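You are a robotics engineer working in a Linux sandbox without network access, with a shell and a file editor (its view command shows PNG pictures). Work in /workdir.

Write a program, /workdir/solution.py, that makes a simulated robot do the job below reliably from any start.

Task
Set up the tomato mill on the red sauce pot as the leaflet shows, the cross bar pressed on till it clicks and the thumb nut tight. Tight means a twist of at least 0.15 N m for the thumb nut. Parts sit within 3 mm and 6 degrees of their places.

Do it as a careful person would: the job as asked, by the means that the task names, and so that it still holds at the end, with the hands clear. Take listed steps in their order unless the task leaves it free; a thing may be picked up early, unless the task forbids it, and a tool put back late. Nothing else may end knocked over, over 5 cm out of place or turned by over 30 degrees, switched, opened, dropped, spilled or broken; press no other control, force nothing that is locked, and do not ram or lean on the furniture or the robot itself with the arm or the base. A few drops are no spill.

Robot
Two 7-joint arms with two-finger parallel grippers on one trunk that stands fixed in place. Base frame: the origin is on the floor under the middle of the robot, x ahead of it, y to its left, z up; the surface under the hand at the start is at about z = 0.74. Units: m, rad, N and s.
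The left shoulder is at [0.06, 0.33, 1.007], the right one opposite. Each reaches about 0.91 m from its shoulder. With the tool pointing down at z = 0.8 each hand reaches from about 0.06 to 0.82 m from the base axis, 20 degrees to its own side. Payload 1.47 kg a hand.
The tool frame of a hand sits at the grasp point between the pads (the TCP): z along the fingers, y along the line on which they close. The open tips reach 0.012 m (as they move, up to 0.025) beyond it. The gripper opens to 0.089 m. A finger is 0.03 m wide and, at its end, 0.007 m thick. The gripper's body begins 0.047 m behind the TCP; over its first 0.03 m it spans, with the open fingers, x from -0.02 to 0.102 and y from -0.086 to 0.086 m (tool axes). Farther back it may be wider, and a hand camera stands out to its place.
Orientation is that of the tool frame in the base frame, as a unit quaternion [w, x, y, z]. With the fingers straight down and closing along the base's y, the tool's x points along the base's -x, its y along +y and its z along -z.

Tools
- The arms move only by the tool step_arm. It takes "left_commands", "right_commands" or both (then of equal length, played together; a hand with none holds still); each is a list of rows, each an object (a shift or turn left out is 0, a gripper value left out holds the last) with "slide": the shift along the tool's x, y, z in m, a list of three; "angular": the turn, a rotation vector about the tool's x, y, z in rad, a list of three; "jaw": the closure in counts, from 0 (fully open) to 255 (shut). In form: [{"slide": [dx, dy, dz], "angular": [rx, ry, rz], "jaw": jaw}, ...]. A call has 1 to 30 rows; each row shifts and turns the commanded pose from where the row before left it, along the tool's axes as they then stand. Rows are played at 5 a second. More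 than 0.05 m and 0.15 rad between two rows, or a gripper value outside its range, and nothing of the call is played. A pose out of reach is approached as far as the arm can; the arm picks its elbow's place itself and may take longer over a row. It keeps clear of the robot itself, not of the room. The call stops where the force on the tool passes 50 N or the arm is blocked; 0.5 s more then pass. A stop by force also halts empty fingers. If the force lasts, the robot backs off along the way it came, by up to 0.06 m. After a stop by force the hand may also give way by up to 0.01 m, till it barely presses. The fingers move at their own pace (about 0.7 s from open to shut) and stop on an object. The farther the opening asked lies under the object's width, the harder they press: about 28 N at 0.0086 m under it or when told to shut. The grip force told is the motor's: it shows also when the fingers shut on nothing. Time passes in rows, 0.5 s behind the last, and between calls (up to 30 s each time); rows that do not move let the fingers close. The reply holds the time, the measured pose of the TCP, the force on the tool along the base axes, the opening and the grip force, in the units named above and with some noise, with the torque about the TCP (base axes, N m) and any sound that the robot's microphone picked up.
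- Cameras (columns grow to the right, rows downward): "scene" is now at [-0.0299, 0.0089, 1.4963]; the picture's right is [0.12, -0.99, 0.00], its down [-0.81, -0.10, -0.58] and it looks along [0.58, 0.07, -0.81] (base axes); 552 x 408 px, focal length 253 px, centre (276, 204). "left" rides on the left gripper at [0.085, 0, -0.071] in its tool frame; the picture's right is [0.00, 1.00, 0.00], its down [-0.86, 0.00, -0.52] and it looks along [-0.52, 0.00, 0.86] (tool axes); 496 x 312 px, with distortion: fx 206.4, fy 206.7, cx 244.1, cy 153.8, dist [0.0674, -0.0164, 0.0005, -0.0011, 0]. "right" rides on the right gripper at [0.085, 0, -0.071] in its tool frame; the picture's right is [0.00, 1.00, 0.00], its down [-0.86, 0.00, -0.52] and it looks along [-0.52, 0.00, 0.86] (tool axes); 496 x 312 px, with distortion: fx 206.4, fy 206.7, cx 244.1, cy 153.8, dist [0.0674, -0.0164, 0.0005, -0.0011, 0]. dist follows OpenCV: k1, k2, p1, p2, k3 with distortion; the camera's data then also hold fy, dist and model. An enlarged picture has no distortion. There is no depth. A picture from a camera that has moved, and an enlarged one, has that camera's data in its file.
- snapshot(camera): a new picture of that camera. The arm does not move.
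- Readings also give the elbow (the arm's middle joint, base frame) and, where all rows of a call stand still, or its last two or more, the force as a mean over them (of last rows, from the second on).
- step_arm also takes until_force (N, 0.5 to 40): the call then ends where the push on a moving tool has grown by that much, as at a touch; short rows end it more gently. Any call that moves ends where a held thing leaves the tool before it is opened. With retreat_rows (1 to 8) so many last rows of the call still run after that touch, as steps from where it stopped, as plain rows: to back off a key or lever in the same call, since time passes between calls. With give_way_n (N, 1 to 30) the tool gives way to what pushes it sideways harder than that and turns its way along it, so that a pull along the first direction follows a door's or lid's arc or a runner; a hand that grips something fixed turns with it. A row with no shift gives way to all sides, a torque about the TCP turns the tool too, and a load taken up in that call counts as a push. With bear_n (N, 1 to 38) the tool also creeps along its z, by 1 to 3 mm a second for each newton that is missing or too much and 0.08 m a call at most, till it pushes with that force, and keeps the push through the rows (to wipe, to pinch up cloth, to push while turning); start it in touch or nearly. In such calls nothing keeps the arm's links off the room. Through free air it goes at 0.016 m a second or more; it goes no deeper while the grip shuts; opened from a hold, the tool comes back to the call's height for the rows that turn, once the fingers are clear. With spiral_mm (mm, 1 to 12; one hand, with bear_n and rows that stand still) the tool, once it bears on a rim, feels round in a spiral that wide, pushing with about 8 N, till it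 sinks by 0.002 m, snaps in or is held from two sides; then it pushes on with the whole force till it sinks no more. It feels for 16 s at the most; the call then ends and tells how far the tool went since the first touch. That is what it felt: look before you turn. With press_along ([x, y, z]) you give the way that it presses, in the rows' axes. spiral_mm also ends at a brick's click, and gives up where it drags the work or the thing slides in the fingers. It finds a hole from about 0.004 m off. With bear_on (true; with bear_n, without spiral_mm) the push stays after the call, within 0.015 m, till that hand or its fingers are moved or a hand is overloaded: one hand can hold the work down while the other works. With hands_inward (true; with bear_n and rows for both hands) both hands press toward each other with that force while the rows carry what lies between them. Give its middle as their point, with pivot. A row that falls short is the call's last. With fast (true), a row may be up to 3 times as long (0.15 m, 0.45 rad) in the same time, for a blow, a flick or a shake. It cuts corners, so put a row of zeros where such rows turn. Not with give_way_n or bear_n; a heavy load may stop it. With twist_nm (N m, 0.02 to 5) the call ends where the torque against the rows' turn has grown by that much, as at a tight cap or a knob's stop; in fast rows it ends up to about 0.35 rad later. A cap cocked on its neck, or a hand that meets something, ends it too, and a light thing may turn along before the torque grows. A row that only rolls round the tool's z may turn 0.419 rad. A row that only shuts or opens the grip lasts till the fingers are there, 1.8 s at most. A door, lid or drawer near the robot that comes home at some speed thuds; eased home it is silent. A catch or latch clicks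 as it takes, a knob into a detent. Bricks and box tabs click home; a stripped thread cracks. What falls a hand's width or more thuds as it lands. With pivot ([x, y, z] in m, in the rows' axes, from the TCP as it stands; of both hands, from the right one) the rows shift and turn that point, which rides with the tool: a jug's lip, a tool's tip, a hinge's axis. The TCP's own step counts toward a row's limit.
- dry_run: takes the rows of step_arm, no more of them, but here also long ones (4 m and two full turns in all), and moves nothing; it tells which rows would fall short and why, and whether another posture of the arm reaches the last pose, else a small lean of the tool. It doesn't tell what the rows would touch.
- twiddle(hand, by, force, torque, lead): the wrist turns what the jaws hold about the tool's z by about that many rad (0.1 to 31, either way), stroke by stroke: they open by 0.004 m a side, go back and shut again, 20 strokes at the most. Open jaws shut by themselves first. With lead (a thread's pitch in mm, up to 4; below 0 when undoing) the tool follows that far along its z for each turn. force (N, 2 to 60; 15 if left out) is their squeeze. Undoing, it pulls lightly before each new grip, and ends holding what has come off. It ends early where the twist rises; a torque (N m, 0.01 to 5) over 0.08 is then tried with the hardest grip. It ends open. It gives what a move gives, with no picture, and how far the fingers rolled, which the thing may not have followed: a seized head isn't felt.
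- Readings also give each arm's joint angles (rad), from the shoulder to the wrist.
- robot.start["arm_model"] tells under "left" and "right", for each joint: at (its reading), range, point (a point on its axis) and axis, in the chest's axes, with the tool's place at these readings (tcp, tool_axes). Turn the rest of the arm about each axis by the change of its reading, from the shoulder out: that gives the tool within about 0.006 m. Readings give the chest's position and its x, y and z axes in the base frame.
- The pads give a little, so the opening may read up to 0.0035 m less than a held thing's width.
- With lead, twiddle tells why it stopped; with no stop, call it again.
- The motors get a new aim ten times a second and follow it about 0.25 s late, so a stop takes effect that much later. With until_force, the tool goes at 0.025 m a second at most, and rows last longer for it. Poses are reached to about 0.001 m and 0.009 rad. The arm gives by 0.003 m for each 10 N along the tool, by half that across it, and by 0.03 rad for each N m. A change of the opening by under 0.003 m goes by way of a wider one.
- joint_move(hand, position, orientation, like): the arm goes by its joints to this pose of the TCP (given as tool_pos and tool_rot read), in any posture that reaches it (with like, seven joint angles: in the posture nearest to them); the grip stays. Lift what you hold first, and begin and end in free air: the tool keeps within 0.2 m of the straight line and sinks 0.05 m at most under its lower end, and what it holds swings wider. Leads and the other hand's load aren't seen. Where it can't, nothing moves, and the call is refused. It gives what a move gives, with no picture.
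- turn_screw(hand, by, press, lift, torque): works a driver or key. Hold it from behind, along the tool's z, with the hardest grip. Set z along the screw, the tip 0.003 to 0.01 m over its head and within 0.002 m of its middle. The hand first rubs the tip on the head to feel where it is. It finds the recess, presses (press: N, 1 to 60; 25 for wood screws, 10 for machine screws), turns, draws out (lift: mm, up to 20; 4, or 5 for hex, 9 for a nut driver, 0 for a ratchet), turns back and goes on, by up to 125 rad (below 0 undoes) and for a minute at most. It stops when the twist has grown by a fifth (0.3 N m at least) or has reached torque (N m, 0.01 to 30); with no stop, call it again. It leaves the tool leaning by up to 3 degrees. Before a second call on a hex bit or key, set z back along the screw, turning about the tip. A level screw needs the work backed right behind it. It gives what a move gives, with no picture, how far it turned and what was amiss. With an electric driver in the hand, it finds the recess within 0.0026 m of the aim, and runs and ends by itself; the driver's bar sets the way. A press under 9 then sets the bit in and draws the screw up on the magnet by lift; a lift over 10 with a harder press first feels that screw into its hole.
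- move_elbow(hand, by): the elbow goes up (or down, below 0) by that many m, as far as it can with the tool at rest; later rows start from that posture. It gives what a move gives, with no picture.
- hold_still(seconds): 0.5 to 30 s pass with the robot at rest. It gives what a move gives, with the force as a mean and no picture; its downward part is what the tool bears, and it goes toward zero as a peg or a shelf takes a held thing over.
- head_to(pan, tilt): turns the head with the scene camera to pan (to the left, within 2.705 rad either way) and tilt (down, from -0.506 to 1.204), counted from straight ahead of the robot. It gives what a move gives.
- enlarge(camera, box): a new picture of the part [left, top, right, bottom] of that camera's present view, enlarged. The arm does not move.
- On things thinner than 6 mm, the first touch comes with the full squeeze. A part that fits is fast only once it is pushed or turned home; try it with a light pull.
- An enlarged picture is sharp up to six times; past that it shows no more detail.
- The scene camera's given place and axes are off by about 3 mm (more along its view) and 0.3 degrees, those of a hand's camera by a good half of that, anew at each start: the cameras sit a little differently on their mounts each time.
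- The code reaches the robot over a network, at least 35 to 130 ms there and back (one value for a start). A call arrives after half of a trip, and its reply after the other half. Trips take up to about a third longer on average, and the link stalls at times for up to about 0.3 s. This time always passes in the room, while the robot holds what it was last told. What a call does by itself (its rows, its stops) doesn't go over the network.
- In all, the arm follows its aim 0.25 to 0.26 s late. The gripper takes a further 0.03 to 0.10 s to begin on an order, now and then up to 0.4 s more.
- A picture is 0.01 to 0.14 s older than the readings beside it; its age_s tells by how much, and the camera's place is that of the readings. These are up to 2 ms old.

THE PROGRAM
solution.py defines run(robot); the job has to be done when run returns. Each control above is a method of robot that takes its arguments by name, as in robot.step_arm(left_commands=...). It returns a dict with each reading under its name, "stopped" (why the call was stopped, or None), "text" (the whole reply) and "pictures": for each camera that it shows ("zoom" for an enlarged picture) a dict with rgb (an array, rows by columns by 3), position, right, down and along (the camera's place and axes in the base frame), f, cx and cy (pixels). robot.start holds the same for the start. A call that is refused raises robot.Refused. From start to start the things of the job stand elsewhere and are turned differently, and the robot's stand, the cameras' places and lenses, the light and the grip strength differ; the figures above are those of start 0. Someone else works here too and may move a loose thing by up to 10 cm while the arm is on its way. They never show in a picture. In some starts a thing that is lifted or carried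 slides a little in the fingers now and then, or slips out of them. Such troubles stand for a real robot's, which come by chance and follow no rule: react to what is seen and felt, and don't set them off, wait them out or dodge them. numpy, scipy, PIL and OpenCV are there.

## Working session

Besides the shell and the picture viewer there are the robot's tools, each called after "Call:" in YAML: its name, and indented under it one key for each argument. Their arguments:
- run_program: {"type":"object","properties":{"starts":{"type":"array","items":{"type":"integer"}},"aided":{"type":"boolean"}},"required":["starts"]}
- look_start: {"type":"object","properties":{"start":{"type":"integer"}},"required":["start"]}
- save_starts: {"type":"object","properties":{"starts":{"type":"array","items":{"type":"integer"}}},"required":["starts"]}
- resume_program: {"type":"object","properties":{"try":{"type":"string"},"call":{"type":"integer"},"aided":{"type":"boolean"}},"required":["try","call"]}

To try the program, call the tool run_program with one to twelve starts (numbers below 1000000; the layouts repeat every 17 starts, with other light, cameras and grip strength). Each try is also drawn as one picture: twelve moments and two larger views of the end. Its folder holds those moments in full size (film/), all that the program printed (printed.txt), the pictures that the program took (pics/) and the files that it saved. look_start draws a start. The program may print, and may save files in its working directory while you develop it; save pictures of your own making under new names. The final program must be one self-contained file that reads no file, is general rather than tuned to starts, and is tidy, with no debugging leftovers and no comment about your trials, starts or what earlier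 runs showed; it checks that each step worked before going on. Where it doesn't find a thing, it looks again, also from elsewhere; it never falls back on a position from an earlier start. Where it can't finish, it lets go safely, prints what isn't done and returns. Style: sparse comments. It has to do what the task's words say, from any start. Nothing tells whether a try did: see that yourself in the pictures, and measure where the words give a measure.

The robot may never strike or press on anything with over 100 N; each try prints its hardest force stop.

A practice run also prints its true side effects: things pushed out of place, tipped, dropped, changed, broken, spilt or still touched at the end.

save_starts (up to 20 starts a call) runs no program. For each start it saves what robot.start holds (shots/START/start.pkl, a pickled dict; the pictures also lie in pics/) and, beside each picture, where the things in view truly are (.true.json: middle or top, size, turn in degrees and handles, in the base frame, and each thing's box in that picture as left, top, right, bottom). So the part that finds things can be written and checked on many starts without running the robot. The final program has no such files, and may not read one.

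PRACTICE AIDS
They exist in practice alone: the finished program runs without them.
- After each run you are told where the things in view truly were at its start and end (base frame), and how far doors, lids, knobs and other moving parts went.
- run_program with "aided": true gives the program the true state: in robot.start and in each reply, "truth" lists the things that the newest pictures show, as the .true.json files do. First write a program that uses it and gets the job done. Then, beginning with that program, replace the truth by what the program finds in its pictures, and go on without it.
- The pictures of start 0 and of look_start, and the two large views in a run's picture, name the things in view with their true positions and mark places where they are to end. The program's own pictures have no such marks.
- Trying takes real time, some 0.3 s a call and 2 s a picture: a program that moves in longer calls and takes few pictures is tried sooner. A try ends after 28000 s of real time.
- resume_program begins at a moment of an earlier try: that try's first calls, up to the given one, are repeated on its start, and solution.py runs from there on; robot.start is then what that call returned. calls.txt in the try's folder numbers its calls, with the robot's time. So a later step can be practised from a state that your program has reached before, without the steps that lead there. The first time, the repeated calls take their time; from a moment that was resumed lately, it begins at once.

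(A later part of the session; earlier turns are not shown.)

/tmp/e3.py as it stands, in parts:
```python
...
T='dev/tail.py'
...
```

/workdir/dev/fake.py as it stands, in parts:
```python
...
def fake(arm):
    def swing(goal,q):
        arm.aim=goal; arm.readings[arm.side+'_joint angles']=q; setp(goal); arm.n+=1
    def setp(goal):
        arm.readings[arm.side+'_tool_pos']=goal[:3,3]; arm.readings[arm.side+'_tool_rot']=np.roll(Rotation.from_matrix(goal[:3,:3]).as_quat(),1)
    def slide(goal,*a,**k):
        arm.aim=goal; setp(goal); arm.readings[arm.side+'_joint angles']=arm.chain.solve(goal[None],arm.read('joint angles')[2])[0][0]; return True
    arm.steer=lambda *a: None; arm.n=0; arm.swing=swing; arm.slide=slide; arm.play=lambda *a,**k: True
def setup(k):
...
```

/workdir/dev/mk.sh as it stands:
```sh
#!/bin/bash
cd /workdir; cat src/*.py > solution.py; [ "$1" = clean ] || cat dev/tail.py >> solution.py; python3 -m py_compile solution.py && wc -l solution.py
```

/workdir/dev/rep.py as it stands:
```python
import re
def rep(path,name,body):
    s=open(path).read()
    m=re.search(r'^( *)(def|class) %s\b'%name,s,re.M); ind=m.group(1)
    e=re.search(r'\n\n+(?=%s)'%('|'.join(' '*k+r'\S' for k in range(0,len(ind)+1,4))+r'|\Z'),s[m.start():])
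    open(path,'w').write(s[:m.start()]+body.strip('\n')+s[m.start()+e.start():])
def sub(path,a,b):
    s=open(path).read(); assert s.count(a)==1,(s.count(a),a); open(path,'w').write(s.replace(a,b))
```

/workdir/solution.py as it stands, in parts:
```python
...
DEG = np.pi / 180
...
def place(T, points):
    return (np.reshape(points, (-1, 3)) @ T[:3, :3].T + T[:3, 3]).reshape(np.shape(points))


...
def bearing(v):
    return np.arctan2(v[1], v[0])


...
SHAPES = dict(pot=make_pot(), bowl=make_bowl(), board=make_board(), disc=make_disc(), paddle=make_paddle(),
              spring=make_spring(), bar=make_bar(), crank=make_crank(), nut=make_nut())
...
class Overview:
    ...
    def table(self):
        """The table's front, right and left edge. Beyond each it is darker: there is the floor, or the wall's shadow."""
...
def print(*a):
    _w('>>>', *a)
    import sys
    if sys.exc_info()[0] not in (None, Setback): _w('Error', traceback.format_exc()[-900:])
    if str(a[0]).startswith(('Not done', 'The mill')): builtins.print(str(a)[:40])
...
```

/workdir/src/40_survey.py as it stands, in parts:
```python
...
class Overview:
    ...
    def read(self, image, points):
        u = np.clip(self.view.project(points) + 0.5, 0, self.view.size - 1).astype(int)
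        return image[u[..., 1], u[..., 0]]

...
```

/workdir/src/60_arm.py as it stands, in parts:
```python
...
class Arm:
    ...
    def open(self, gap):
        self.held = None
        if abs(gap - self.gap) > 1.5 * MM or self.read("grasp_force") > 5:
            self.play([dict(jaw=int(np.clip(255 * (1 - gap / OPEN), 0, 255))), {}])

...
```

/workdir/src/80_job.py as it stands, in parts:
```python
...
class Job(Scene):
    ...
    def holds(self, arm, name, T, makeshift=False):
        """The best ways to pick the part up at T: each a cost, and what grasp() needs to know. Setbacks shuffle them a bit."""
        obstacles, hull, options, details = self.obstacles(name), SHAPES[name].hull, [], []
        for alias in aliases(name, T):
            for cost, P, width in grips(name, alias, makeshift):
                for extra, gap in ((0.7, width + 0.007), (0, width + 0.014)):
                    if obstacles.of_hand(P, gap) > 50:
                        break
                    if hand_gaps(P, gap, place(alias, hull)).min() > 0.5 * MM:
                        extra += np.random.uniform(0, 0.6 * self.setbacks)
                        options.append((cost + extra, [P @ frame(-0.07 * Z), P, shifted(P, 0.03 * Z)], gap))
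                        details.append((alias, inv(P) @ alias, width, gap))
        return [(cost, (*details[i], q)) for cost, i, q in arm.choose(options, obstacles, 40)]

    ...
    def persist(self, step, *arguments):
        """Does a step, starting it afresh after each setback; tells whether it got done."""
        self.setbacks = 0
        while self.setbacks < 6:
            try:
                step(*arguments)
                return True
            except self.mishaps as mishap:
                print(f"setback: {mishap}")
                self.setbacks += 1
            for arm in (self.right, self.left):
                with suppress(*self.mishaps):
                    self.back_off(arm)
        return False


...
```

```bash
cd /workdir; grep -v -E 'NONE' runs/044_start278/log.txt | awk '/^6[6-9][0-9] |^7[0-9][0-9] |^8[0-9][0-9] /{p=1} /install crank/{p=0} p' | grep -v -E '^    #.*step_arm.*q3 -?[0-9.]+ $' | cut -c1-175 | head -70; grep -H -E "'tilt': 1[0-9][0-9]" runs/038*/log.txt runs/04[014]*/log.txt | cut -c1-60
```

```text
661 -- set_aside call 350
    #351 joint_move r t667.3 p[570.0, -109.8, 1009.4] F[0.8, -0.5, -1.9] M[-0.05, 0.03, 0.02] gap 8.1 q3 0.00 
    #352 joint_move r t668.7 p[369.4, 109.6, 1079.6] F[-0.1, 0.4, -0.7] M[-0.01, -0.01, 0.04] gap 8.1 q3 0.04 
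    #353 joint_move r t670.2 p[311.1, 106.3, 835.6] F[-0.1, -0.6, -0.1] M[-0.03, -0.02, 0.03] gap 8.1 q3 0.07 
    #355 step_arm r t676.4 p[311.7, 106.8, 775.0] F[-0.7, -0.3, 0.4] M[0.07, 0.0, 0.01] gap 8.1 q3 -0.02 ["stopped in row 14 (right hand): the force on the tool changed by as 
    #358 joint_move r t681.5 p[306.5, 117.7, 903.5] F[0.0, 0.4, -0.4] M[0.01, -0.02, 0.04] gap 24.5 q3 0.07 
    #360 joint_move r t684.7 p[274.5, 109.8, 894.9] F[0.3, 0.6, -0.4] M[0.01, 0.0, 0.02] gap 24.5 q3 0.13 
685 MATCH#58 bar ok [0.92 0.9 ] (308.4,143.5,739.9) y90.0 l0.0 ERR(-0.6,0.5,-0.1) dy-0.0 tilt0 cpu7 
    #362 joint_move r t693.4 p[307.8, 112.1, 894.2] F[0.4, 0.1, -0.1] M[0.01, 0.0, -0.02] gap 24.5 q3 0.08 
    #364 joint_move r t696.6 p[340.8, 103.9, 889.2] F[1.1, 0.7, 0.1] M[-0.03, 0.03, 0.01] gap 24.5 q3 0.00 
697 MATCH#59 bar ok [0.63 0.86] (309.2,143.1,739.9) y90.0 l0.0 ERR(0.2,0.1,-0.1) dy0.0 tilt0 cpu2 
697 PLAN bar  tilt 0 pitch 0 yaw -90 gap 38 q [ 1.09  0.37  0.    1.95 -0.    0.82  2.66] cpu0
    #367 joint_move r t704.3 p[309.3, 143.3, 836.5] F[-0.3, 0.2, 0.0] M[0.03, -0.01, -0.01] gap 37.5 q3 -0.02 
710 GRASP#60 bar ok [0.68 0.84 0.86] (309.0,142.9,739.8) y90.0 l0.0 ERR(0.0,-0.1,-0.2) dy-0.0 tilt0 gap 24.1
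712 HAND#61 bar ok [0.88, 0.87, 0.88, 0.87] d [ 0.  -0.2  0.2] [ 0.  -0.  -0.2] (308.9,144.2,768.9) y90.2 l0.1 ERR(-0.2,0.2,-1.2) dy0.2 tilt0 cpu0
712 -- put_on bar call 373
    #374 joint_move r t715.3 p[370.5, 140.5, 950.0] F[0.3, 0.4, 0.3] M[0.0, -0.01, 0.02] gap 0.1 q3 -0.05 ['stopped (right hand): the held thing left the tool; the commanded p
715 >>> setback: the bar slipped out of the hand
715 -- back_off call 374
    #375 step_arm r t716.1 p[370.3, 140.3, 949.7] F[-0.3, 1.1, 0.4] M[-0.06, -0.01, -0.02] gap 0.1 q3 -0.05 ['stopped in row 1 (right hand): the held thing left the tool; the 
716 -- back_off call 375
716 -- install bar call 375
    #376 joint_move r t718.8 p[523.1, -34.9, 1063.4] F[0.4, 0.5, 0.6] M[0.0, 0.02, -0.01] gap 0.1 q3 -0.12 
    #378 joint_move r t722.0 p[511.4, 11.6, 1055.7] F[-0.4, 0.2, -0.4] M[-0.01, 0.01, 0.01] gap 0.1 q3 -0.01 
722 MATCH#62 bowl ok [0.68 0.68] (553.1,-27.3,803.9) y177.8 l0.2 ERR(1.1,0.4,-0.2) dy-0.2 tilt0 cpu4 
    #380 joint_move r t729.0 p[517.4, -22.7, 984.4] F[0.1, -0.8, -0.6] M[-0.01, 0.0, -0.02] gap 0.1 q3 -0.06 
    #383 joint_move r t732.4 p[518.9, -20.6, 984.4] F[0.7, -0.2, -0.2] M[0.0, 0.02, -0.02] gap 0.1 q3 -0.11 
732 MATCH#63 spring ok [0.65 0.6 ] (554.4,-28.0,852.8) y54.4 l1.9 ERR(0.9,0.3,-1.7) dy0.0 tilt0 cpu0 
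732 MATCH#64 paddle ok [0.68 0.71] (554.6,-27.8,810.3) y-119.7 l0.1 ERR(0.6,0.3,-0.7) dy0.3 tilt0 cpu1 
    #386 joint_move r t736.6 p[280.2, 134.8, 895.0] F[0.5, 0.4, 0.4] M[0.03, 0.01, 0.01] gap 0.1 q3 0.01 
    #388 joint_move r t739.8 p[273.1, 102.8, 888.1] F[-0.7, -0.1, -0.2] M[0.05, -0.01, -0.01] gap 0.1 q3 -0.02 
740 MATCH#65 bar ok [0.93 0.72] (335.0,153.1,739.9) y88.8 l0.0 ERR(-0.0,0.1,-0.1) dy-0.2 tilt0 cpu2 
    #390 joint_move r t744.7 p[309.2, 134.7, 894.9] F[-0.4, -1.1, -0.3] M[0.0, 0.0, 0.03] gap 0.1 q3 0.03 
    #392 joint_move r t748.0 p[286.4, 158.5, 890.0] F[-0.9, -0.1, -1.0] M[-0.02, 0.01, 0.02] gap 0.1 q3 0.02 
748 MATCH#66 bar ok [0.7  0.81] (334.9,153.1,739.9) y89.1 l0.0 ERR(-0.1,0.1,-0.1) dy0.1 tilt0 cpu2 
748 PLAN bar  tilt 0 pitch 0 yaw 89 gap 31 q [ 1.05  0.43  0.    1.86  0.    0.85 -0.5 ] cpu0
    #395 joint_move r t753.5 p[334.8, 153.7, 836.8] F[-0.3, -0.9, -0.4] M[0.03, 0.0, -0.01] gap 31.0 q3 0.03 
760 GRASP#67 bar ok [0.64 0.8  0.86] (334.5,153.3,740.0) y88.9 l0.0 ERR(-0.5,0.3,-0.1) dy-0.1 tilt0 gap 24.2
762 HAND#68 bar ok [0.81, 0.82, 0.81, 0.82] d [-0.  -0.2  0.8] [ 0.  -0.1 -0.1] (334.2,152.7,769.1) y89.0 l0.1 ERR(0.2,0.7,-1.1) dy0.0 tilt0 cpu0
762 -- put_on bar call 401
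    #402 joint_move r t764.6 p[389.9, 150.5, 951.0] F[-0.4, -0.5, 0.0] M[0.03, -0.01, 0.0] gap 0.0 q3 0.04 ['stopped (right hand): the held thing left the tool; the commanded 
765 >>> setback: the bar slipped out of the hand
765 -- back_off call 402
    #403 step_arm r t765.4 p[389.9, 150.5, 950.9] F[0.1, 0.0, 0.2] M[-0.01, -0.04, 0.0] gap 0.0 q3 0.04 ['stopped in row 1 (right hand): the held thing left the tool; the comm
765 -- back_off call 403
765 -- install bar call 403
    #404 joint_move r t768.1 p[550.3, -54.4, 1063.0] F[0.1, 0.1, 0.2] M[0.01, 0.02, -0.02] gap 0.0 q3 -0.12 
    #406 joint_move r t772.0 p[504.5, -66.7, 1055.2] F[-1.1, -0.5, 0.2] M[0.03, 0.01, 0.0] gap 0.0 q3 -0.08 
772 MATCH#69 bowl ok [0.73 0.58] (552.6,-27.1,803.6) y177.8 l0.1 ERR(0.7,0.7,-0.3) dy-0.2 tilt0 cpu4 
    #408 joint_move r t778.3 p[532.7, -90.2, 966.3] F[0.1, -1.3, -0.5] M[-0.01, 0.0, 0.02] gap 0.0 q3 -0.12 
    #411 joint_move r t780.0 p[559.7, -140.2, 979.8] F[0.5, -0.1, 0.6] M[0.04, 0.01, -0.03] gap 0.0 q3 -0.19 
    #412 joint_move r t781.8 p[555.5, -27.9, 990.5] F[0.3, 0.2, 0.4] M[-0.03, 0.03, 0.01] gap 0.0 q3 -0.01 
782 MATCH#70 spring ok [0.66 0.58] (554.7,-27.9,851.6) y48.8 l0.7 ERR(0.6,0.1,-2.7) dy0.0 tilt0 cpu0 
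782 MATCH#71 paddle ok [0.7  0.64] (554.5,-27.3,810.7) y-119.7 l0.3 ERR(0.4,0.3,-0.3) dy0.3 tilt0 cpu1 
    #415 joint_move r t785.6 p[332.3, 121.5, 893.9] F[0.5, 0.3, 0.5] M[0.02, 0.0, -0.02] gap 0.0 q3 0.05 
    #417 joint_move r t788.6 p[364.8, 113.3, 888.9] F[0.2, 0.3, -1.1] M[-0.04, -0.01, 0.0] gap 0.0 q3 0.01 
789 MATCH#72 bar ok [0.65 0.84] (361.0,162.8,739.9) y91.2 l0.1 ERR(-0.0,0.8,-0.3) dy0.2 tilt0 cpu2 
    #419 joint_move r t793.0 p[345.1, 138.0, 894.7] F[-0.4, -0.5, 0.3] M[-0.01, 0.05, -0.02] gap 0.0 q3 0.02 
    #421 joint_move r t796.1 p[354.1, 106.3, 886.5] F[0.1, -0.1, -0.9] M[0.01, 0.04, 0.01] gap 0.0 q3 0.03 
796 MATCH#73 bar ok [0.94 0.85] (361.5,162.5,739.9) y91.2 l0.0 ERR(0.5,0.5,-0.1) dy0.2 tilt0 cpu2 
796 PLAN bar  tilt 0 pitch 0 yaw 91 gap 38 q [ 1.02  0.5   0.    1.75 -0.    0.89 -0.57] cpu0
    #424 joint_move r t803.4 p[361.7, 162.4, 836.1] F[-0.4, 0.5, 0.6] M[0.03, 0.02, -0.01] gap 38.0 q3 0.04 
810 GRASP#74 bar ok [0.95 0.83 0.64] (361.4,162.5,739.9) y91.2 l0.0 ERR(0.4,0.5,-0.2) dy0.2 tilt0 gap 24.1
812 HAND#75 bar ok [0.86, 0.86, 0.86, 0.86] d [ 0.  -0.2  1.1] [ 0.  -0.2  0. ] (361.4,162.6,769.5) y91.2 l0.1 ERR(0.4,0.6,-0.6) dy0.2 tilt0 cpu0
812 -- put_on bar call 430
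    #431 joint_move r t814.2 p[360.1, 160.2, 949.4] F[0.0, 0.7, -0.9] M[-0.02, 0.01, -0.01] gap 24.1 q3 0.08 
    #432 joint_move r t816.2 p[553.4, -26.7, 982.1] F[-0.2, -1.0, -1.3] M[-0.01, 0.01, 0.01] gap 24.1 q3 -0.04 
816 BASE#76 bowl ok [0.85] (552.6,-27.6,803.6) y177.8 l0.1 ERR(0.8,0.2,-0.3) dy-0.2 tilt0 gap 24.1
816 HAND#77 bar ok [0.76, 0.76, 0.77, 0.77] d [-0.2  0.3  0.3] [-0.  -0.1  0.1] (553.5,-27.3,954.9) y87.9 l0.1 ERR(-0.5,0.7,-1.2) dy-0.1 tilt0 cpu1
821 HAND#78 bar ok [0.8, 0.8, 0.8, 0.8] d [-0.2 -0.3  0.3] [ 0.  -0.  -0.1] (554.5,-27.8,935.1) y88.0 l0.1 ERR(-0.5,0.2,-1.1) dy0.0 tilt0 cpu1
runs/038_start229/log.txt:      spring {'centre': [0.56, 0.0
runs/040_start246/log.txt:      spring {'centre': [0.559, 0.
runs/041_start263/log.txt:      spring {'centre': [0.562, 0.
```

```bash
cd /workdir; python3 - <<'E'
exec(open('dev/rep.py').read())
p='src/80_job.py'
sub(p,"while self.setbacks < 6:","while self.setbacks < 10:")
sub(p,"np.random.uniform(0, 0.6 * self.setbacks)","np.random.uniform(0, min(0.6 * self.setbacks, 2))")
E
cat src/10_head.py src/20_shapes.py; sed -n 142,190p src/40_survey.py; awk 'length>130' src/*.py | wc -l; python3 -m pyflakes --version 2>&1 | head -1
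```

```text
"""Sets up the tomato mill on the sauce pot.

Every part is found by matching a model of its shape to the pictures: roughly in the head camera,
then closely in a hand camera. The left hand sets the bowl and stops the crank; the right hand fits the rest.
"""
from contextlib import suppress
from itertools import product

import cv2
import numpy as np
from scipy.sparse.csgraph import dijkstra
from scipy.spatial import cKDTree
from scipy.spatial.transform import Rotation

cv2.setNumThreads(1)

TABLE = 0.74
X, Y, Z = np.eye(3)
MM = 0.001
DEG = np.pi / 180
TURN = 2 * np.pi


class Setback(Exception):
    """A step did not work; it may be tried again."""


# ---------------------------------------------------------------- frames

def rot(vector):
    return cv2.Rodrigues(np.asarray(vector, float))[0]


def rotvec(R):
    return Rotation.from_matrix(R[:3, :3]).as_rotvec()


def frame(p=(0, 0, 0), R=np.eye(3)):
    T = np.eye(4)
    T[:3, :3], T[:3, 3] = R, p
    return T


def spin(angle, axis=Z):
    return frame(R=rot(angle * axis))


def shifted(T, d):
    return frame(T[:3, 3] + d, T[:3, :3])


def nudge(T, way, turn):
    """The move that shifts the pose T that way and turns it about its own upright."""
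    return frame(T[:3, 3] + way, rot(turn * Z)) @ frame(-T[:3, 3])


def inv(T):
    return frame(-T[:3, 3] @ T[:3, :3], T[:3, :3].T)


def place(T, points):
    return (np.reshape(points, (-1, 3)) @ T[:3, :3].T + T[:3, 3]).reshape(np.shape(points))


def dot(a, b):
    return np.einsum("...i,...i", a, b)


def norm(v):
    return np.sqrt(dot(v, v))


def unit(v):
    return v / (norm(v)[..., None] + 1e-12)


def heading(angle):
    return np.stack([np.cos(angle), np.sin(angle), 0 * angle], -1)


def bearing(v):
    return np.arctan2(v[1], v[0])


def wrap(angle, period=TURN):
    return (angle + period / 2) % period - period / 2


def lean(T):
    return np.arccos(np.clip(T[2, 2], -1, 1))


def around(count):
    return np.arange(count) * TURN / count


def spread(span, step):
    return np.arange(-round(span / step), round(span / step) + 1) * step


def grid(*ranges):
    return np.array(list(product(*ranges)), float)


def pointing(yaw, tilt=0.0):
    """Tool axes with the camera side towards yaw, and the fingers down but leaning that way by tilt."""
    return rot(yaw * Z) @ rot((np.pi - tilt) * Y) @ rot(np.pi * Z)


# ---------------------------------------------------------------- shapes of the things

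METAL, RED, BLACK, BROWN, COILS, MIXED = range(6)


def resample(line, step):
    """Cuts each leg of a line (or of a stack of lines) into pieces no longer than step."""
    legs = [np.linspace(a, b, int(np.max(norm(b - a)) / step) + 1, endpoint=False) for a, b in zip(line, line[1:])]
    return np.concatenate(legs + [line[-1:]])


def ring(radius, z, count=48, centre=(0, 0)):
    return heading(np.linspace(0, TURN, count + 1)) * radius + [*centre, z]


def oblong(x0, x1, y0, y1):
    return np.array([[x0, y0], [x1, y0], [x1, y1], [x0, y1]], float)


class Shape:
    """A surface with its outline model. It is built in millimetres; finish() turns it into metres."""

    def __init__(self, step):
        self.step = step
        self.faces, self.paints, self.links, self.creases = [], [], [], []

    def skin(self, grid, paint, smooth=True):
        a, b, c, d = (g.reshape(-1, 3) for g in (grid[:-1, :-1], grid[:-1, 1:], grid[1:, 1:], grid[1:, :-1]))
        self.faces += [np.stack([a, b, c], 1), np.stack([a, c, d], 1)]
        self.paints += [paint] * (2 * len(a))
        if smooth:
            grid = resample(grid, self.step)
            across = np.gradient(grid, axis=1)
            if np.allclose(grid[:, 0], grid[:, -1]):
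                across[:, 0] = across[:, -1] = grid[:, 1] - grid[:, -2]
            g = np.concatenate([grid, unit(np.cross(across, np.gradient(grid, axis=0)))], -1)
            self.links += [np.stack(pair, 2).reshape(-1, 2, 6) for pair in ((g[:, :-1], g[:, 1:]), (g[:-1], g[1:]))]

    def crease(self, line):
        line = resample(np.asarray(line, float), self.step)
        self.creases.append(np.stack([(line[1:] + line[:-1]) / 2, unit(line[1:] - line[:-1])], 1))

    def lathe(self, profile, paint, count=16, T=np.eye(4)):
        """Turns a profile of (radius, height) about z; its sharp corners become creases."""
        profile = np.array(profile, float)
        legs = unit(np.diff(profile, axis=0))
        corners = [0, *(1 + np.flatnonzero(dot(legs[1:], legs[:-1]) < 0.75)), len(legs)]
        for i, j in zip(corners, corners[1:]):
            run = profile[i:j + 1]
            self.skin(place(T, [ring(r, z, count) for r, z in run]), paint, np.ptp(run[:, 1]) > 0)
        for r, z in profile[corners]:
            if r > 0:
                self.crease(place(T, ring(r, z, 3 * count)))

    def prism(self, outline, z0, z1, paint, T=np.eye(4)):
        loop = np.vstack([outline, outline[:1]])
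        middle = 0 * loop + outline.mean(0)
        grid = place(T, [np.c_[xy, [z] * len(xy)] for xy, z in ((middle, z0), (loop, z0), (loop, z1), (middle, z1))])
        self.skin(grid, paint, False)
        for line in (grid[1], grid[2], *grid[1:3, 1:].swapaxes(0, 1)):
            self.crease(line)

    def tube(self, curve, radius, paint):
        """A round wire along a curve that is nowhere upright."""
        side = unit(np.cross(Z, np.gradient(curve, axis=0)))
        self.skin(curve[:, None] + side[:, None] * ring(radius, 0, 6)[:, :1] + Z * ring(radius, 0, 6)[:, 1:2], paint)

    def finish(self):
        faces = np.concatenate(self.faces) * MM
        area = norm(np.cross(faces[:, 1] - faces[:, 0], faces[:, 2] - faces[:, 0])) / 2
        self.faces, paints, area = faces[area > 1e-9], np.array(self.paints)[area > 1e-9], area[area > 1e-9]
        self.links = np.concatenate(self.links + [np.zeros((0, 2, 6))]) * np.repeat([MM, 1], 3)
        self.creases = np.concatenate(self.creases + [np.zeros((0, 2, 3))]) * [[MM], [1]]
        random = np.random.default_rng(0)
        picks = random.choice(len(area), int(area.sum() / (1.5 * self.step * MM) ** 2), p=area / area.sum())
        self.cloud = (self.faces[picks] * random.dirichlet([1, 1, 1], len(picks))[..., None]).sum(1)
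        self.paints = paints[picks]
        self.hull = np.vstack([self.cloud, self.creases[::2, 0]])
        self.centre = (self.hull.min(0) + self.hull.max(0)) / 2
        self.radius = norm(self.hull - self.centre).max()
        return self

    def outline(self, eye):
        """Points of all edges seen from eye, hidden or not, with the direction across each edge."""
        facing = dot(eye - self.links[..., :3], self.links[..., 3:])
        turning = facing[:, 0] * facing[:, 1] < 0
        (a, b), facing = self.links[turning].swapaxes(0, 1), facing[turning]
        t = facing[:, :1] / (facing[:, :1] - facing[:, 1:])
        mix = a + t * (b - a)
        bulge = t * (1 - t) / 2 * dot((b - a)[:, :3], (b - a)[:, 3:])[:, None]
        points, tangents = self.creases.swapaxes(0, 1)
        return (np.vstack([mix[:, :3] + bulge * unit(mix[:, 3:]), points]),
                unit(np.vstack([mix[:, 3:], np.cross(tangents, points - eye)])))


def make_pot():
    s = Shape(5)
    s.skin(np.array([ring(r, z, 40) for r, z in ((0, 0), (70, 0), (81.5, 2.5), (89, 25.2), (89.9, 99.2))]), MIXED)
    s.tube(ring(87.6, 99.2, 96), 1.6, RED)
    grip = np.array([[84, -30.3, 70], [105.6, -25.8, 71.4], [110.6, -24.5, 71.7], [114.3, -20.8, 72], [115.6, -15.8, 72]])
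    for angle in around(2):
        s.tube(place(spin(angle), np.vstack([grip, grip[::-1] * [1, -1, 1]])), 4.5, RED)
    return s.finish()


def make_bowl():
    s = Shape(3.5)
    s.lathe([(53.6, 3.7), (59.6, 3.7)], METAL, 40)
    s.skin(np.array([ring(r, z, 40) for r, z in ((60.6, 0), (60.6, 13), (94.8, 76.7))]), METAL)
    s.tube(ring(94.8, 77.7, 128), 1.05, METAL)
    for side in (1, -1):
        s.prism(oblong(-11.6, 11.6, 93 * side, 113 * side), 78, 83, METAL)
        s.lathe([(3, 83), (3, 94), (2.6, 95.5), (1.5, 96.6), (0, 97)], METAL, 10, frame([0, 103 * side, 0]))
    for angle in (60, 180, 300):
        s.prism(oblong(75, 98.5, -7.8, 7.8), 36.2, 38, METAL, spin(angle * DEG))
        s.prism(oblong(96.7, 98.5, -7.8, 7.8), 29, 36.2, METAL, spin(angle * DEG))
    s.prism(oblong(92, 118.4, -8.5, 8.5), 68.7, 70.7, METAL)
    s.lathe([(0, 118.4), (8.4, 118.4), (10.4, 150), (11, 185), (10.5, 196), (8, 201), (0, 202.5)], BLACK, 12,
            frame([0, 0, 69.7], rot(Y * TURN / 4)))
    return s.finish()


def make_disc():
    s = Shape(2.5)
    s.lathe([(0, 0), (58, 0), (58, 3), (7, 3)], METAL, 32)
    s.lathe([(7, 3), (7, 20), (5, 22), (0, 22)], METAL)
    return s.finish()


def make_paddle():
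    s = Shape(2)
    s.lathe([(7, 0), (12, 0), (12, 26.5), (10.7, 28), (4.9, 28)], METAL)
    s.lathe([(4.9, 28), (4.9, 40.3), (10.8, 40.3), (10.8, 42.8), (4.9, 42.8), (4.9, 95), (0, 95)], METAL)
    s.prism(oblong(-3.5, 3.5, -3.5, 3.5), 95, 106, METAL)
    s.lathe([(2.85, 106), (2.85, 119), (2, 120), (0, 120)], METAL, 10)
    t = np.linspace(0, 1, 49)
    blade = np.array([heading(t * 336 * DEG) * r + np.outer(3.7 + 21 * t, Z) for r in (12, 55.2)])
    s.skin(blade, METAL, False)
    for line in (blade[1], blade[:, 0], blade[:, -1]):
        s.crease(line)
    return s.finish()


def make_spring():
    s = Shape(2)
    t = np.linspace(0, 1, 105)
    for curve in (ring(7.25, 0.9, 16), ring(7.25, 32.3, 16), heading(t * 6.5 * TURN) * 7.25 + np.outer(0.9 + 31.4 * t, Z)):
        s.tube(curve, 1.25, COILS)
    return s.finish()


def make_bar():
    s = Shape(2)
    s.prism(oblong(-113, 113, -12, 12), 0, 8, METAL)
    for (x, r), z in product(((-103, 3.65), (0, 5.65), (103, 3.65)), (0, 8)):
        s.crease(ring(r, z, 24, (x, 0)))
    return s.finish()


def make_crank():
    s = Shape(2)
    s.prism(oblong(-10.6, 91, -11, 11), 0, 12, METAL)
    s.prism(oblong(-4.2, 4.2, -4.2, 4.2), 0, 12, METAL)
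    s.lathe([(6, 12), (6.7, 18), (12.2, 29), (12.5, 31), (12.5, 42), (12.2, 44.2), (10, 46.2), (5, 48.3), (0, 49.4)], RED, 16,
            frame([79.8, 0, 0]))
    return s.finish()


def make_nut():
    s = Shape(1.5)
    s.lathe([(3, 0), (8, 0), (8, 4.5)], BLACK)
    lobes = 1 + 0.04 * np.cos(8 * np.linspace(0, TURN, 49))[:, None] * [1, 1, 0]
    rings = np.array([ring(r, z) * lobes for r, z in ((8, 4.3), (12.5, 6), (12.5, 17), (12.2, 17.7), (8, 18.7), (0, 19.2))])
    s.skin(rings, BLACK, False)
    s.skin(rings[1:3], BLACK)
    s.crease(rings[1])
    s.crease(rings[3])
    return s.finish()


def make_board():
    s = Shape(3)
    s.prism(oblong(-110, 110, -45, 45), 0, 12, BROWN)
    for x, r in ((-45, 6), (75, 4.5)):
        s.lathe([(r, 12), (r, 28), (0, 28)], BROWN, 10, frame([x, 0, 0]))
    return s.finish()


SHAPES = dict(pot=make_pot(), bowl=make_bowl(), board=make_board(), disc=make_disc(), paddle=make_paddle(),
              spring=make_spring(), bar=make_bar(), crank=make_crank(), nut=make_nut())


    def tint(self, name, T, shifts):
        """How well the colours under the part, shifted from T, are its own."""
        shape = SHAPES[name]
        groups = [shape.cloud[shape.paints == paint][:24] for paint in range(MIXED)]
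        shares = []
        for paint, points in enumerate(groups):
            if len(points):
                spots = place(T, points) + shifts[:, None]
                shares.append(np.where(self.read(self.free, spots), self.read(self.colours[..., paint], spots), 0.35).mean(1))
        return np.mean(shares, axis=0)

    def search(self, name, table, others=(), unusual=False, height=TABLE):
        """The likeliest poses of a part, best first, each with its score."""
        shape, view = SHAPES[name], self.view
        spot, paint = np.array(self.SPOTS[name][0]) * MM, self.SPOTS[name][1]
        likely = cv2.dilate((self.colours[..., paint] * self.free > 0.5).astype(np.uint8), np.ones((3, 3), np.uint8))
        stride = 4 if shape.radius > 0.1 else 3
        pixels = np.argwhere(likely[::stride, ::stride])[:, ::-1] * stride
        trials = []
        for R in postures(name, unusual):
            T = resting(name, R, height)
            shifts = view.on_level(pixels, place(T, spot)[2]) - place(T, spot)
            foot = T[:2, 3] + shifts[:, :2]
            shifts = shifts[(foot > [table[0] + 0.025, table[1]]).all(1) & (foot < [0.98, table[2] - 0.025]).all(1)]
            tints = self.tint(name, T, shifts)
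            shifts, tints = shifts[tints > 0.45], tints[tints > 0.45]
            cells = (shifts // 0.12) @ [1, 100, 0]
            for cell in np.unique(cells):
                group, tint = shifts[cells == cell], tints[cells == cell]
                trials.append((tint.max(), shifted(T, group.mean(0)), group - group.mean(0), tint))
        scored = []
        for _, T, shifts, tint in sorted(trials, key=lambda trial: -trial[0])[:150 if shape.radius > 0.12 else 400]:
            scores = view.sweep(shape, T, shifts, stride - 1) * tint
            scored.append((scores.max(), shifted(T, shifts[scores.argmax()])))
        found, tried = [], []
        for _, T in sorted(scored, key=lambda entry: -entry[0]):
            middle = place(T, shape.centre)
            if len(tried) < 8 and sum(norm(middle - p) < 0.03 for p in tried) < 4:
                tried.append(middle)
                T, doubt = settled(name, T)
                T = fit([view], shape, T, np.minimum(doubt, [1, 1, 0.001, 1, 1, 1]), reaches=(5, 3, 2))
                share = max(agreement([view], shape, T)[0], agreement([view], shape, T, others)[0] - 0.05)
                found.append((share * self.tint(name, T, np.zeros((1, 3)))[0], T))
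        return sorted(found, key=lambda entry: -entry[0])


4
python3.13: No module named pyflakes
```

```bash
cd /workdir; export OMP_NUM_THREADS=1 OPENBLAS_NUM_THREADS=1; awk 'length>130{print FILENAME": "$0}' src/*.py; dev/mk.sh clean; python3 - <<'E'
import ast,re
s=open('/workdir/solution.py').read(); t=ast.parse(s)
for n in ast.walk(t):
    if isinstance(n,(ast.FunctionDef,ast.ClassDef)) and len(re.findall(r'\b%s\b'%n.name,s))<2: print('unused',n.name)
    if isinstance(n,ast.FunctionDef):
        st={x.id for x in ast.walk(n) if isinstance(x,ast.Name) and isinstance(x.ctx,ast.Store)}|{a.arg for a in n.args.args}
        ld={x.id for x in ast.walk(n) if isinstance(x,ast.Name) and isinstance(x.ctx,ast.Load)}
        u=st-ld-{'_','self'}
        if u: print(n.name,u)
for n in t.body:
    if isinstance(n,ast.Assign):
        for x in ast.walk(n.targets[0]):
            if isinstance(x,ast.Name) and len(re.findall(r'\b%s\b'%x.id,s))<2: print('unused',x.id)
E
cat dev/t_plan.py; ls /tmp/things*.pkl | wc -l; cat > /tmp/l.py <<'E'
exec(open('/workdir/dev/fake.py').read())
for k in range(17):
    j=setup(k); x0=round((j.table[0]-.18)/.05)*.05+.18; y0=round((j.table[1]+.48)/.05)*.05-.48
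    H={n:place(T,SHAPES[n].hull) for n,T in j.things.items()}
    def gap(n): return min(cKDTree(H[m][:,:2]).query(H[n][:,:2])[0].min() for m in H if m!=n and m!='board')
    print(k,'%.2f %.2f'%(x0,y0),' '.join('%s %d,%d,%d g%d w%d'%(n[:2],(place(T,SHAPES[n].centre*(n!='bowl'))[0]-x0)*100,(place(T,SHAPES[n].centre*(n!='bowl'))[1]-y0)*100,bearing(T[:,0])/DEG,gap(n)*100,(H[n][:,1].min()-y0)*100) for n,T in j.things.items()))
E
python3 /tmp/l.py
```

```text
src/40_survey.py:         keeled = [rot(tilt * DEG * heading(TURN / 4 + side * a)) for tilt, a in ((40, 0.82), (65, 2.27), (83, 1.07)) for side in (1, -1)]
src/70_scene.py:     turns = [rot((bearing(T[:, 0]) + yaw) * Z) @ rot(roll * DEG * X) for yaw in spread(0.03, 0.015) for roll in (30, -30, 55, -55)]
src/80_job.py:                 self.grasp(taker, "bar", [giver.photo(place(T, SHAPES["bar"].hull), 0.01)], T, grasp, giver.width, gap, ranked[0][2])
src/80_job.py:         options = [(cost + 3 * abs(P[:3, 0] @ way), [P @ frame(-0.07 * Z), P, move @ P, shifted(move @ P, 0.06 * Z)], width + 0.016)
1992 solution.py
exec(open('/workdir/dev/fake.py').read())
for k in map(int,sys.argv[1:]):
    j=setup(k); things=j.things; grasp=j.grasp
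    p0=things['pot'][:3,3].copy(); j.bring_pot()
    out='L%d pot %s'%(k,np.round((j.things['pot'][:3,3]-p0)[:2]*1000))
    for n in ORDER:
        t=time.time(); arm=j.left if n=='bowl' else j.right; out+=' | '+n[:3]
        try:
            for it in range(4):
                g=j.fitting_hold(arm,n,j.things[n])
                if g: break
                R=j.rests(arm,n); g=j.plan(arm,n,j.holds(arm,n,j.things[n],True),R,0.06)
                if g: P=g[0]@inv(g[1]); grasp(arm,n,0,*g); j.set_aside(arm); out+=' relay(t%.0f->%s)'%(np.arccos(-P[2,2])/DEG,np.round(j.things[n][:2,3],2))
                else: j.rake(arm,n); out+=' rake'
            P=g[0]@inv(g[1]); st=j.setting(arm,g[1],g[2],j.seats(n),SEATS[n][3]*MM,j.obstacles(n)); Q=st[1]@inv(g[1])
            out+=' t%.0f/%.0f c%.1f'%(np.arccos(-P[2,2])/DEG,np.arccos(np.clip(-Q[2,2],-1,1))/DEG,st[0]); j.things[n]=st[1]; j.fitted.append(n)
        except Setback as e: out+=' '+str(e); j.things[n]=j.seats(n)[0]
        if time.time()-t>4: out+=' (%.0fs)'%(time.time()-t)
    try: j.over_nut(); b=j.block_crank(); out+=' | post %.0f q7 %.1f'%(bearing((b-j.things['nut'])[:3,3])/DEG,j.right.read('joint angles')[6])
    except Setback as e: out+=' '+str(e)
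    print(out,flush=True)
17
0 0.18 -0.48 po 41,54,-6 g12 w45 bo 31,83,151 g12 w73 bo 45,29,-89 g0 w18 di 18,35,104 g4 w29 pa 37,8,154 g4 w3 ba 22,13,25 g4 w7 cr 15,23,-6 g4 w22 nu 36,25,12 g6 w24 sp 51,23,87 g12 w22
1 0.28 -0.48 po 38,55,-1 g7 w46 bo 33,80,87 g7 w71 bo 49,32,-89 g0 w21 di 14,41,69 g11 w35 pa 29,6,-94 g0 w1 ba 29,11,-25 g0 w5 cr 36,28,-1 g6 w27 nu 34,37,-59 g6 w36 sp 47,20,-109 g8 w19
2 0.23 -0.48 po 37,55,0 g4 w47 bo 36,83,41 g8 w73 bo 44,29,-90 g2 w18 di 32,37,21 g4 w31 pa 42,9,-128 g0 w4 ba 26,11,0 g0 w10 cr 27,22,111 g4 w17 nu 35,22,55 g5 w20 sp 55,26,-88 g14 w25
3 0.23 -0.53 po 38,59,-3 g6 w50 bo 40,86,35 g8 w76 bo 44,29,-87 g0 w18 di 29,35,12 g7 w29 pa 41,12,-93 g0 w7 ba 40,6,-16 g0 w2 cr 19,49,85 g6 w44 nu 55,19,-44 g8 w17 sp 50,43,43 g9 w42
4 0.18 -0.53 po 39,56,1 g9 w47 bo 31,83,115 g9 w73 bo 46,29,-89 g2 w18 di 26,36,-44 g5 w30 pa 41,3,23 g0 w-2 ba 34,10,-14 g0 w6 cr 28,20,56 g2 w16 nu 17,50,-124 g9 w49 sp 54,19,-17 g12 w18
5 0.23 -0.48 po 39,55,-7 g4 w47 bo 29,84,117 g11 w74 bo 44,29,-90 g1 w18 di 19,35,177 g3 w29 pa 36,11,-143 g0 w5 ba 33,7,-33 g0 w0 cr 33,34,155 g3 w31 nu 23,25,-76 g4 w23 sp 37,41,-97 g4 w40
6 0.18 -0.58 po 37,55,-1 g5 w46 bo 27,90,-33 g15 w78 bo 46,28,-95 g0 w17 di 30,36,-33 g5 w30 pa 44,15,-166 g4 w9 ba 35,3,179 g4 w2 cr 29,16,-113 g6 w11 nu 10,18,163 g15 w17 sp 49,43,6 g7 w42
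7 0.23 -0.53 po 34,57,-4 g3 w48 bo 39,84,40 g9 w75 bo 45,29,-90 g4 w18 di 13,33,66 g7 w27 pa 11,15,-47 g0 w9 ba 25,14,10 g0 w11 cr 46,9,138 g6 w5 nu 57,48,-124 g11 w47 sp 29,44,-158 g3 w43
8 0.18 -0.48 po 37,55,0 g9 w47 bo 43,85,-163 g11 w74 bo 43,29,-95 g0 w17 di 14,44,87 g9 w38 pa 53,37,-87 g9 w32 ba 34,12,1 g0 w11 cr 19,4,156 g6 w1 nu 15,27,-146 g10 w26 sp 40,16,6 g0 w14
9 0.28 -0.68 po 40,57,-5 g3 w48 bo 35,83,5 g6 w72 bo 45,29,-89 g2 w18 di 28,37,-16 g5 w31 pa 44,10,94 g0 w4 ba 29,6,-9 g0 w3 cr 33,22,-108 g5 w17 nu 44,43,-67 g3 w42 sp 26,11,-168 g3 w11
10 0.18 -0.58 po 27,60,-171 g6 w51 bo 38,89,22 g12 w78 bo 45,31,-70 g0 w19 di 18,41,103 g6 w35 pa 55,29,-146 g16 w23 ba 17,12,171 g7 w9 cr 23,24,-161 g5 w21 nu 31,32,-174 g5 w31 sp 34,3,64 g7 w2
11 0.23 -0.53 po 31,56,-176 g7 w47 bo 43,94,-161 g21 w83 bo 53,30,-93 g0 w18 di 24,35,63 g7 w29 pa 54,12,-79 g4 w7 ba 32,8,2 g4 w7 cr 24,18,6 g7 w17 nu 44,22,163 g4 w21 sp 47,28,86 g4 w27
12 0.28 -0.48 po 44,59,180 g6 w50 bo 22,85,22 g14 w74 bo 46,35,-76 g0 w23 di 19,41,-133 g8 w35 pa 53,41,-113 g6 w35 ba 36,15,-4 g0 w14 cr 22,25,0 g6 w24 nu 29,9,-8 g3 w8 sp 41,19,-1 g0 w17
13 0.18 -0.58 po 46,55,-95 g8 w43 bo 34,93,-46 g11 w78 bo 46,26,-122 g0 w14 di 17,47,-16 g4 w41 pa 31,5,-80 g4 w0 ba 16,18,-9 g4 w15 cr 30,32,-158 g11 w29 nu 29,48,-143 g4 w47 sp 47,26,-106 g12 w25
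14 0.18 -0.48 po 36,57,0 g7 w48 bo 39,85,162 g7 w74 bo 45,28,-90 g0 w17 di 21,35,72 g4 w30 pa 51,36,-1 g8 w30 ba 39,8,-164 g9 w3 cr 33,20,-10 g8 w18 nu 64,29,-72 g8 w27 sp 31,31,-54 g4 w30
15 0.18 -0.58 po 45,58,4 g4 w49 bo 31,82,85 g9 w72 bo 45,33,-87 g0 w22 di 21,28,75 g11 w22 pa 53,40,93 g4 w35 ba 46,15,-10 g9 w12 cr 19,54,-173 g9 w52 nu 33,5,156 g9 w4 sp 48,31,-134 g4 w30
16 0.18 -0.53 po 35,60,-4 g8 w51 bo 30,89,18 g8 w78 bo 47,27,-101 g0 w15 di 25,38,51 g4 w32 pa 53,17,-5 g7 w11 ba 25,12,-14 g0 w8 cr 23,23,-136 g4 w19 nu 45,4,21 g7 w3 sp 31,11,32 g0 w10
```

```bash
cd /workdir; ls; wc -l solution.py src/*.py; awk 'length>130{print FILENAME": "FNR": "length}' src/*.py; cat dev/mk.sh
```

```text
__pycache__
dev
pics
runs
shots
solution.py
src
start0
  1992 solution.py
   109 src/10_head.py
   192 src/20_shapes.py
   236 src/30_vision.py
   187 src/40_survey.py
   196 src/50_room.py
   191 src/60_arm.py
   329 src/70_scene.py
   541 src/80_job.py
    11 src/90_run.py
  3984 total
src/40_survey.py: 40: 137
src/70_scene.py: 28: 131
src/80_job.py: 299: 133
src/80_job.py: 378: 132
#!/bin/bash
cd /workdir; cat src/*.py > solution.py; [ "$1" = clean ] || cat dev/tail.py >> solution.py; python3 -m py_compile solution.py && wc -l solution.py
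```

```bash
cd /workdir; awk 'length>130{print FILENAME": "FNR": "$0}' src/*.py; awk 'length>120' src/*.py | wc -l
```

```text
src/40_survey.py: 40:         keeled = [rot(tilt * DEG * heading(TURN / 4 + side * a)) for tilt, a in ((40, 0.82), (65, 2.27), (83, 1.07)) for side in (1, -1)]
src/70_scene.py: 28:     turns = [rot((bearing(T[:, 0]) + yaw) * Z) @ rot(roll * DEG * X) for yaw in spread(0.03, 0.015) for roll in (30, -30, 55, -55)]
src/80_job.py: 299:                 self.grasp(taker, "bar", [giver.photo(place(T, SHAPES["bar"].hull), 0.01)], T, grasp, giver.width, gap, ranked[0][2])
src/80_job.py: 378:         options = [(cost + 3 * abs(P[:3, 0] @ way), [P @ frame(-0.07 * Z), P, move @ P, shifted(move @ P, 0.06 * Z)], width + 0.016)
69
```

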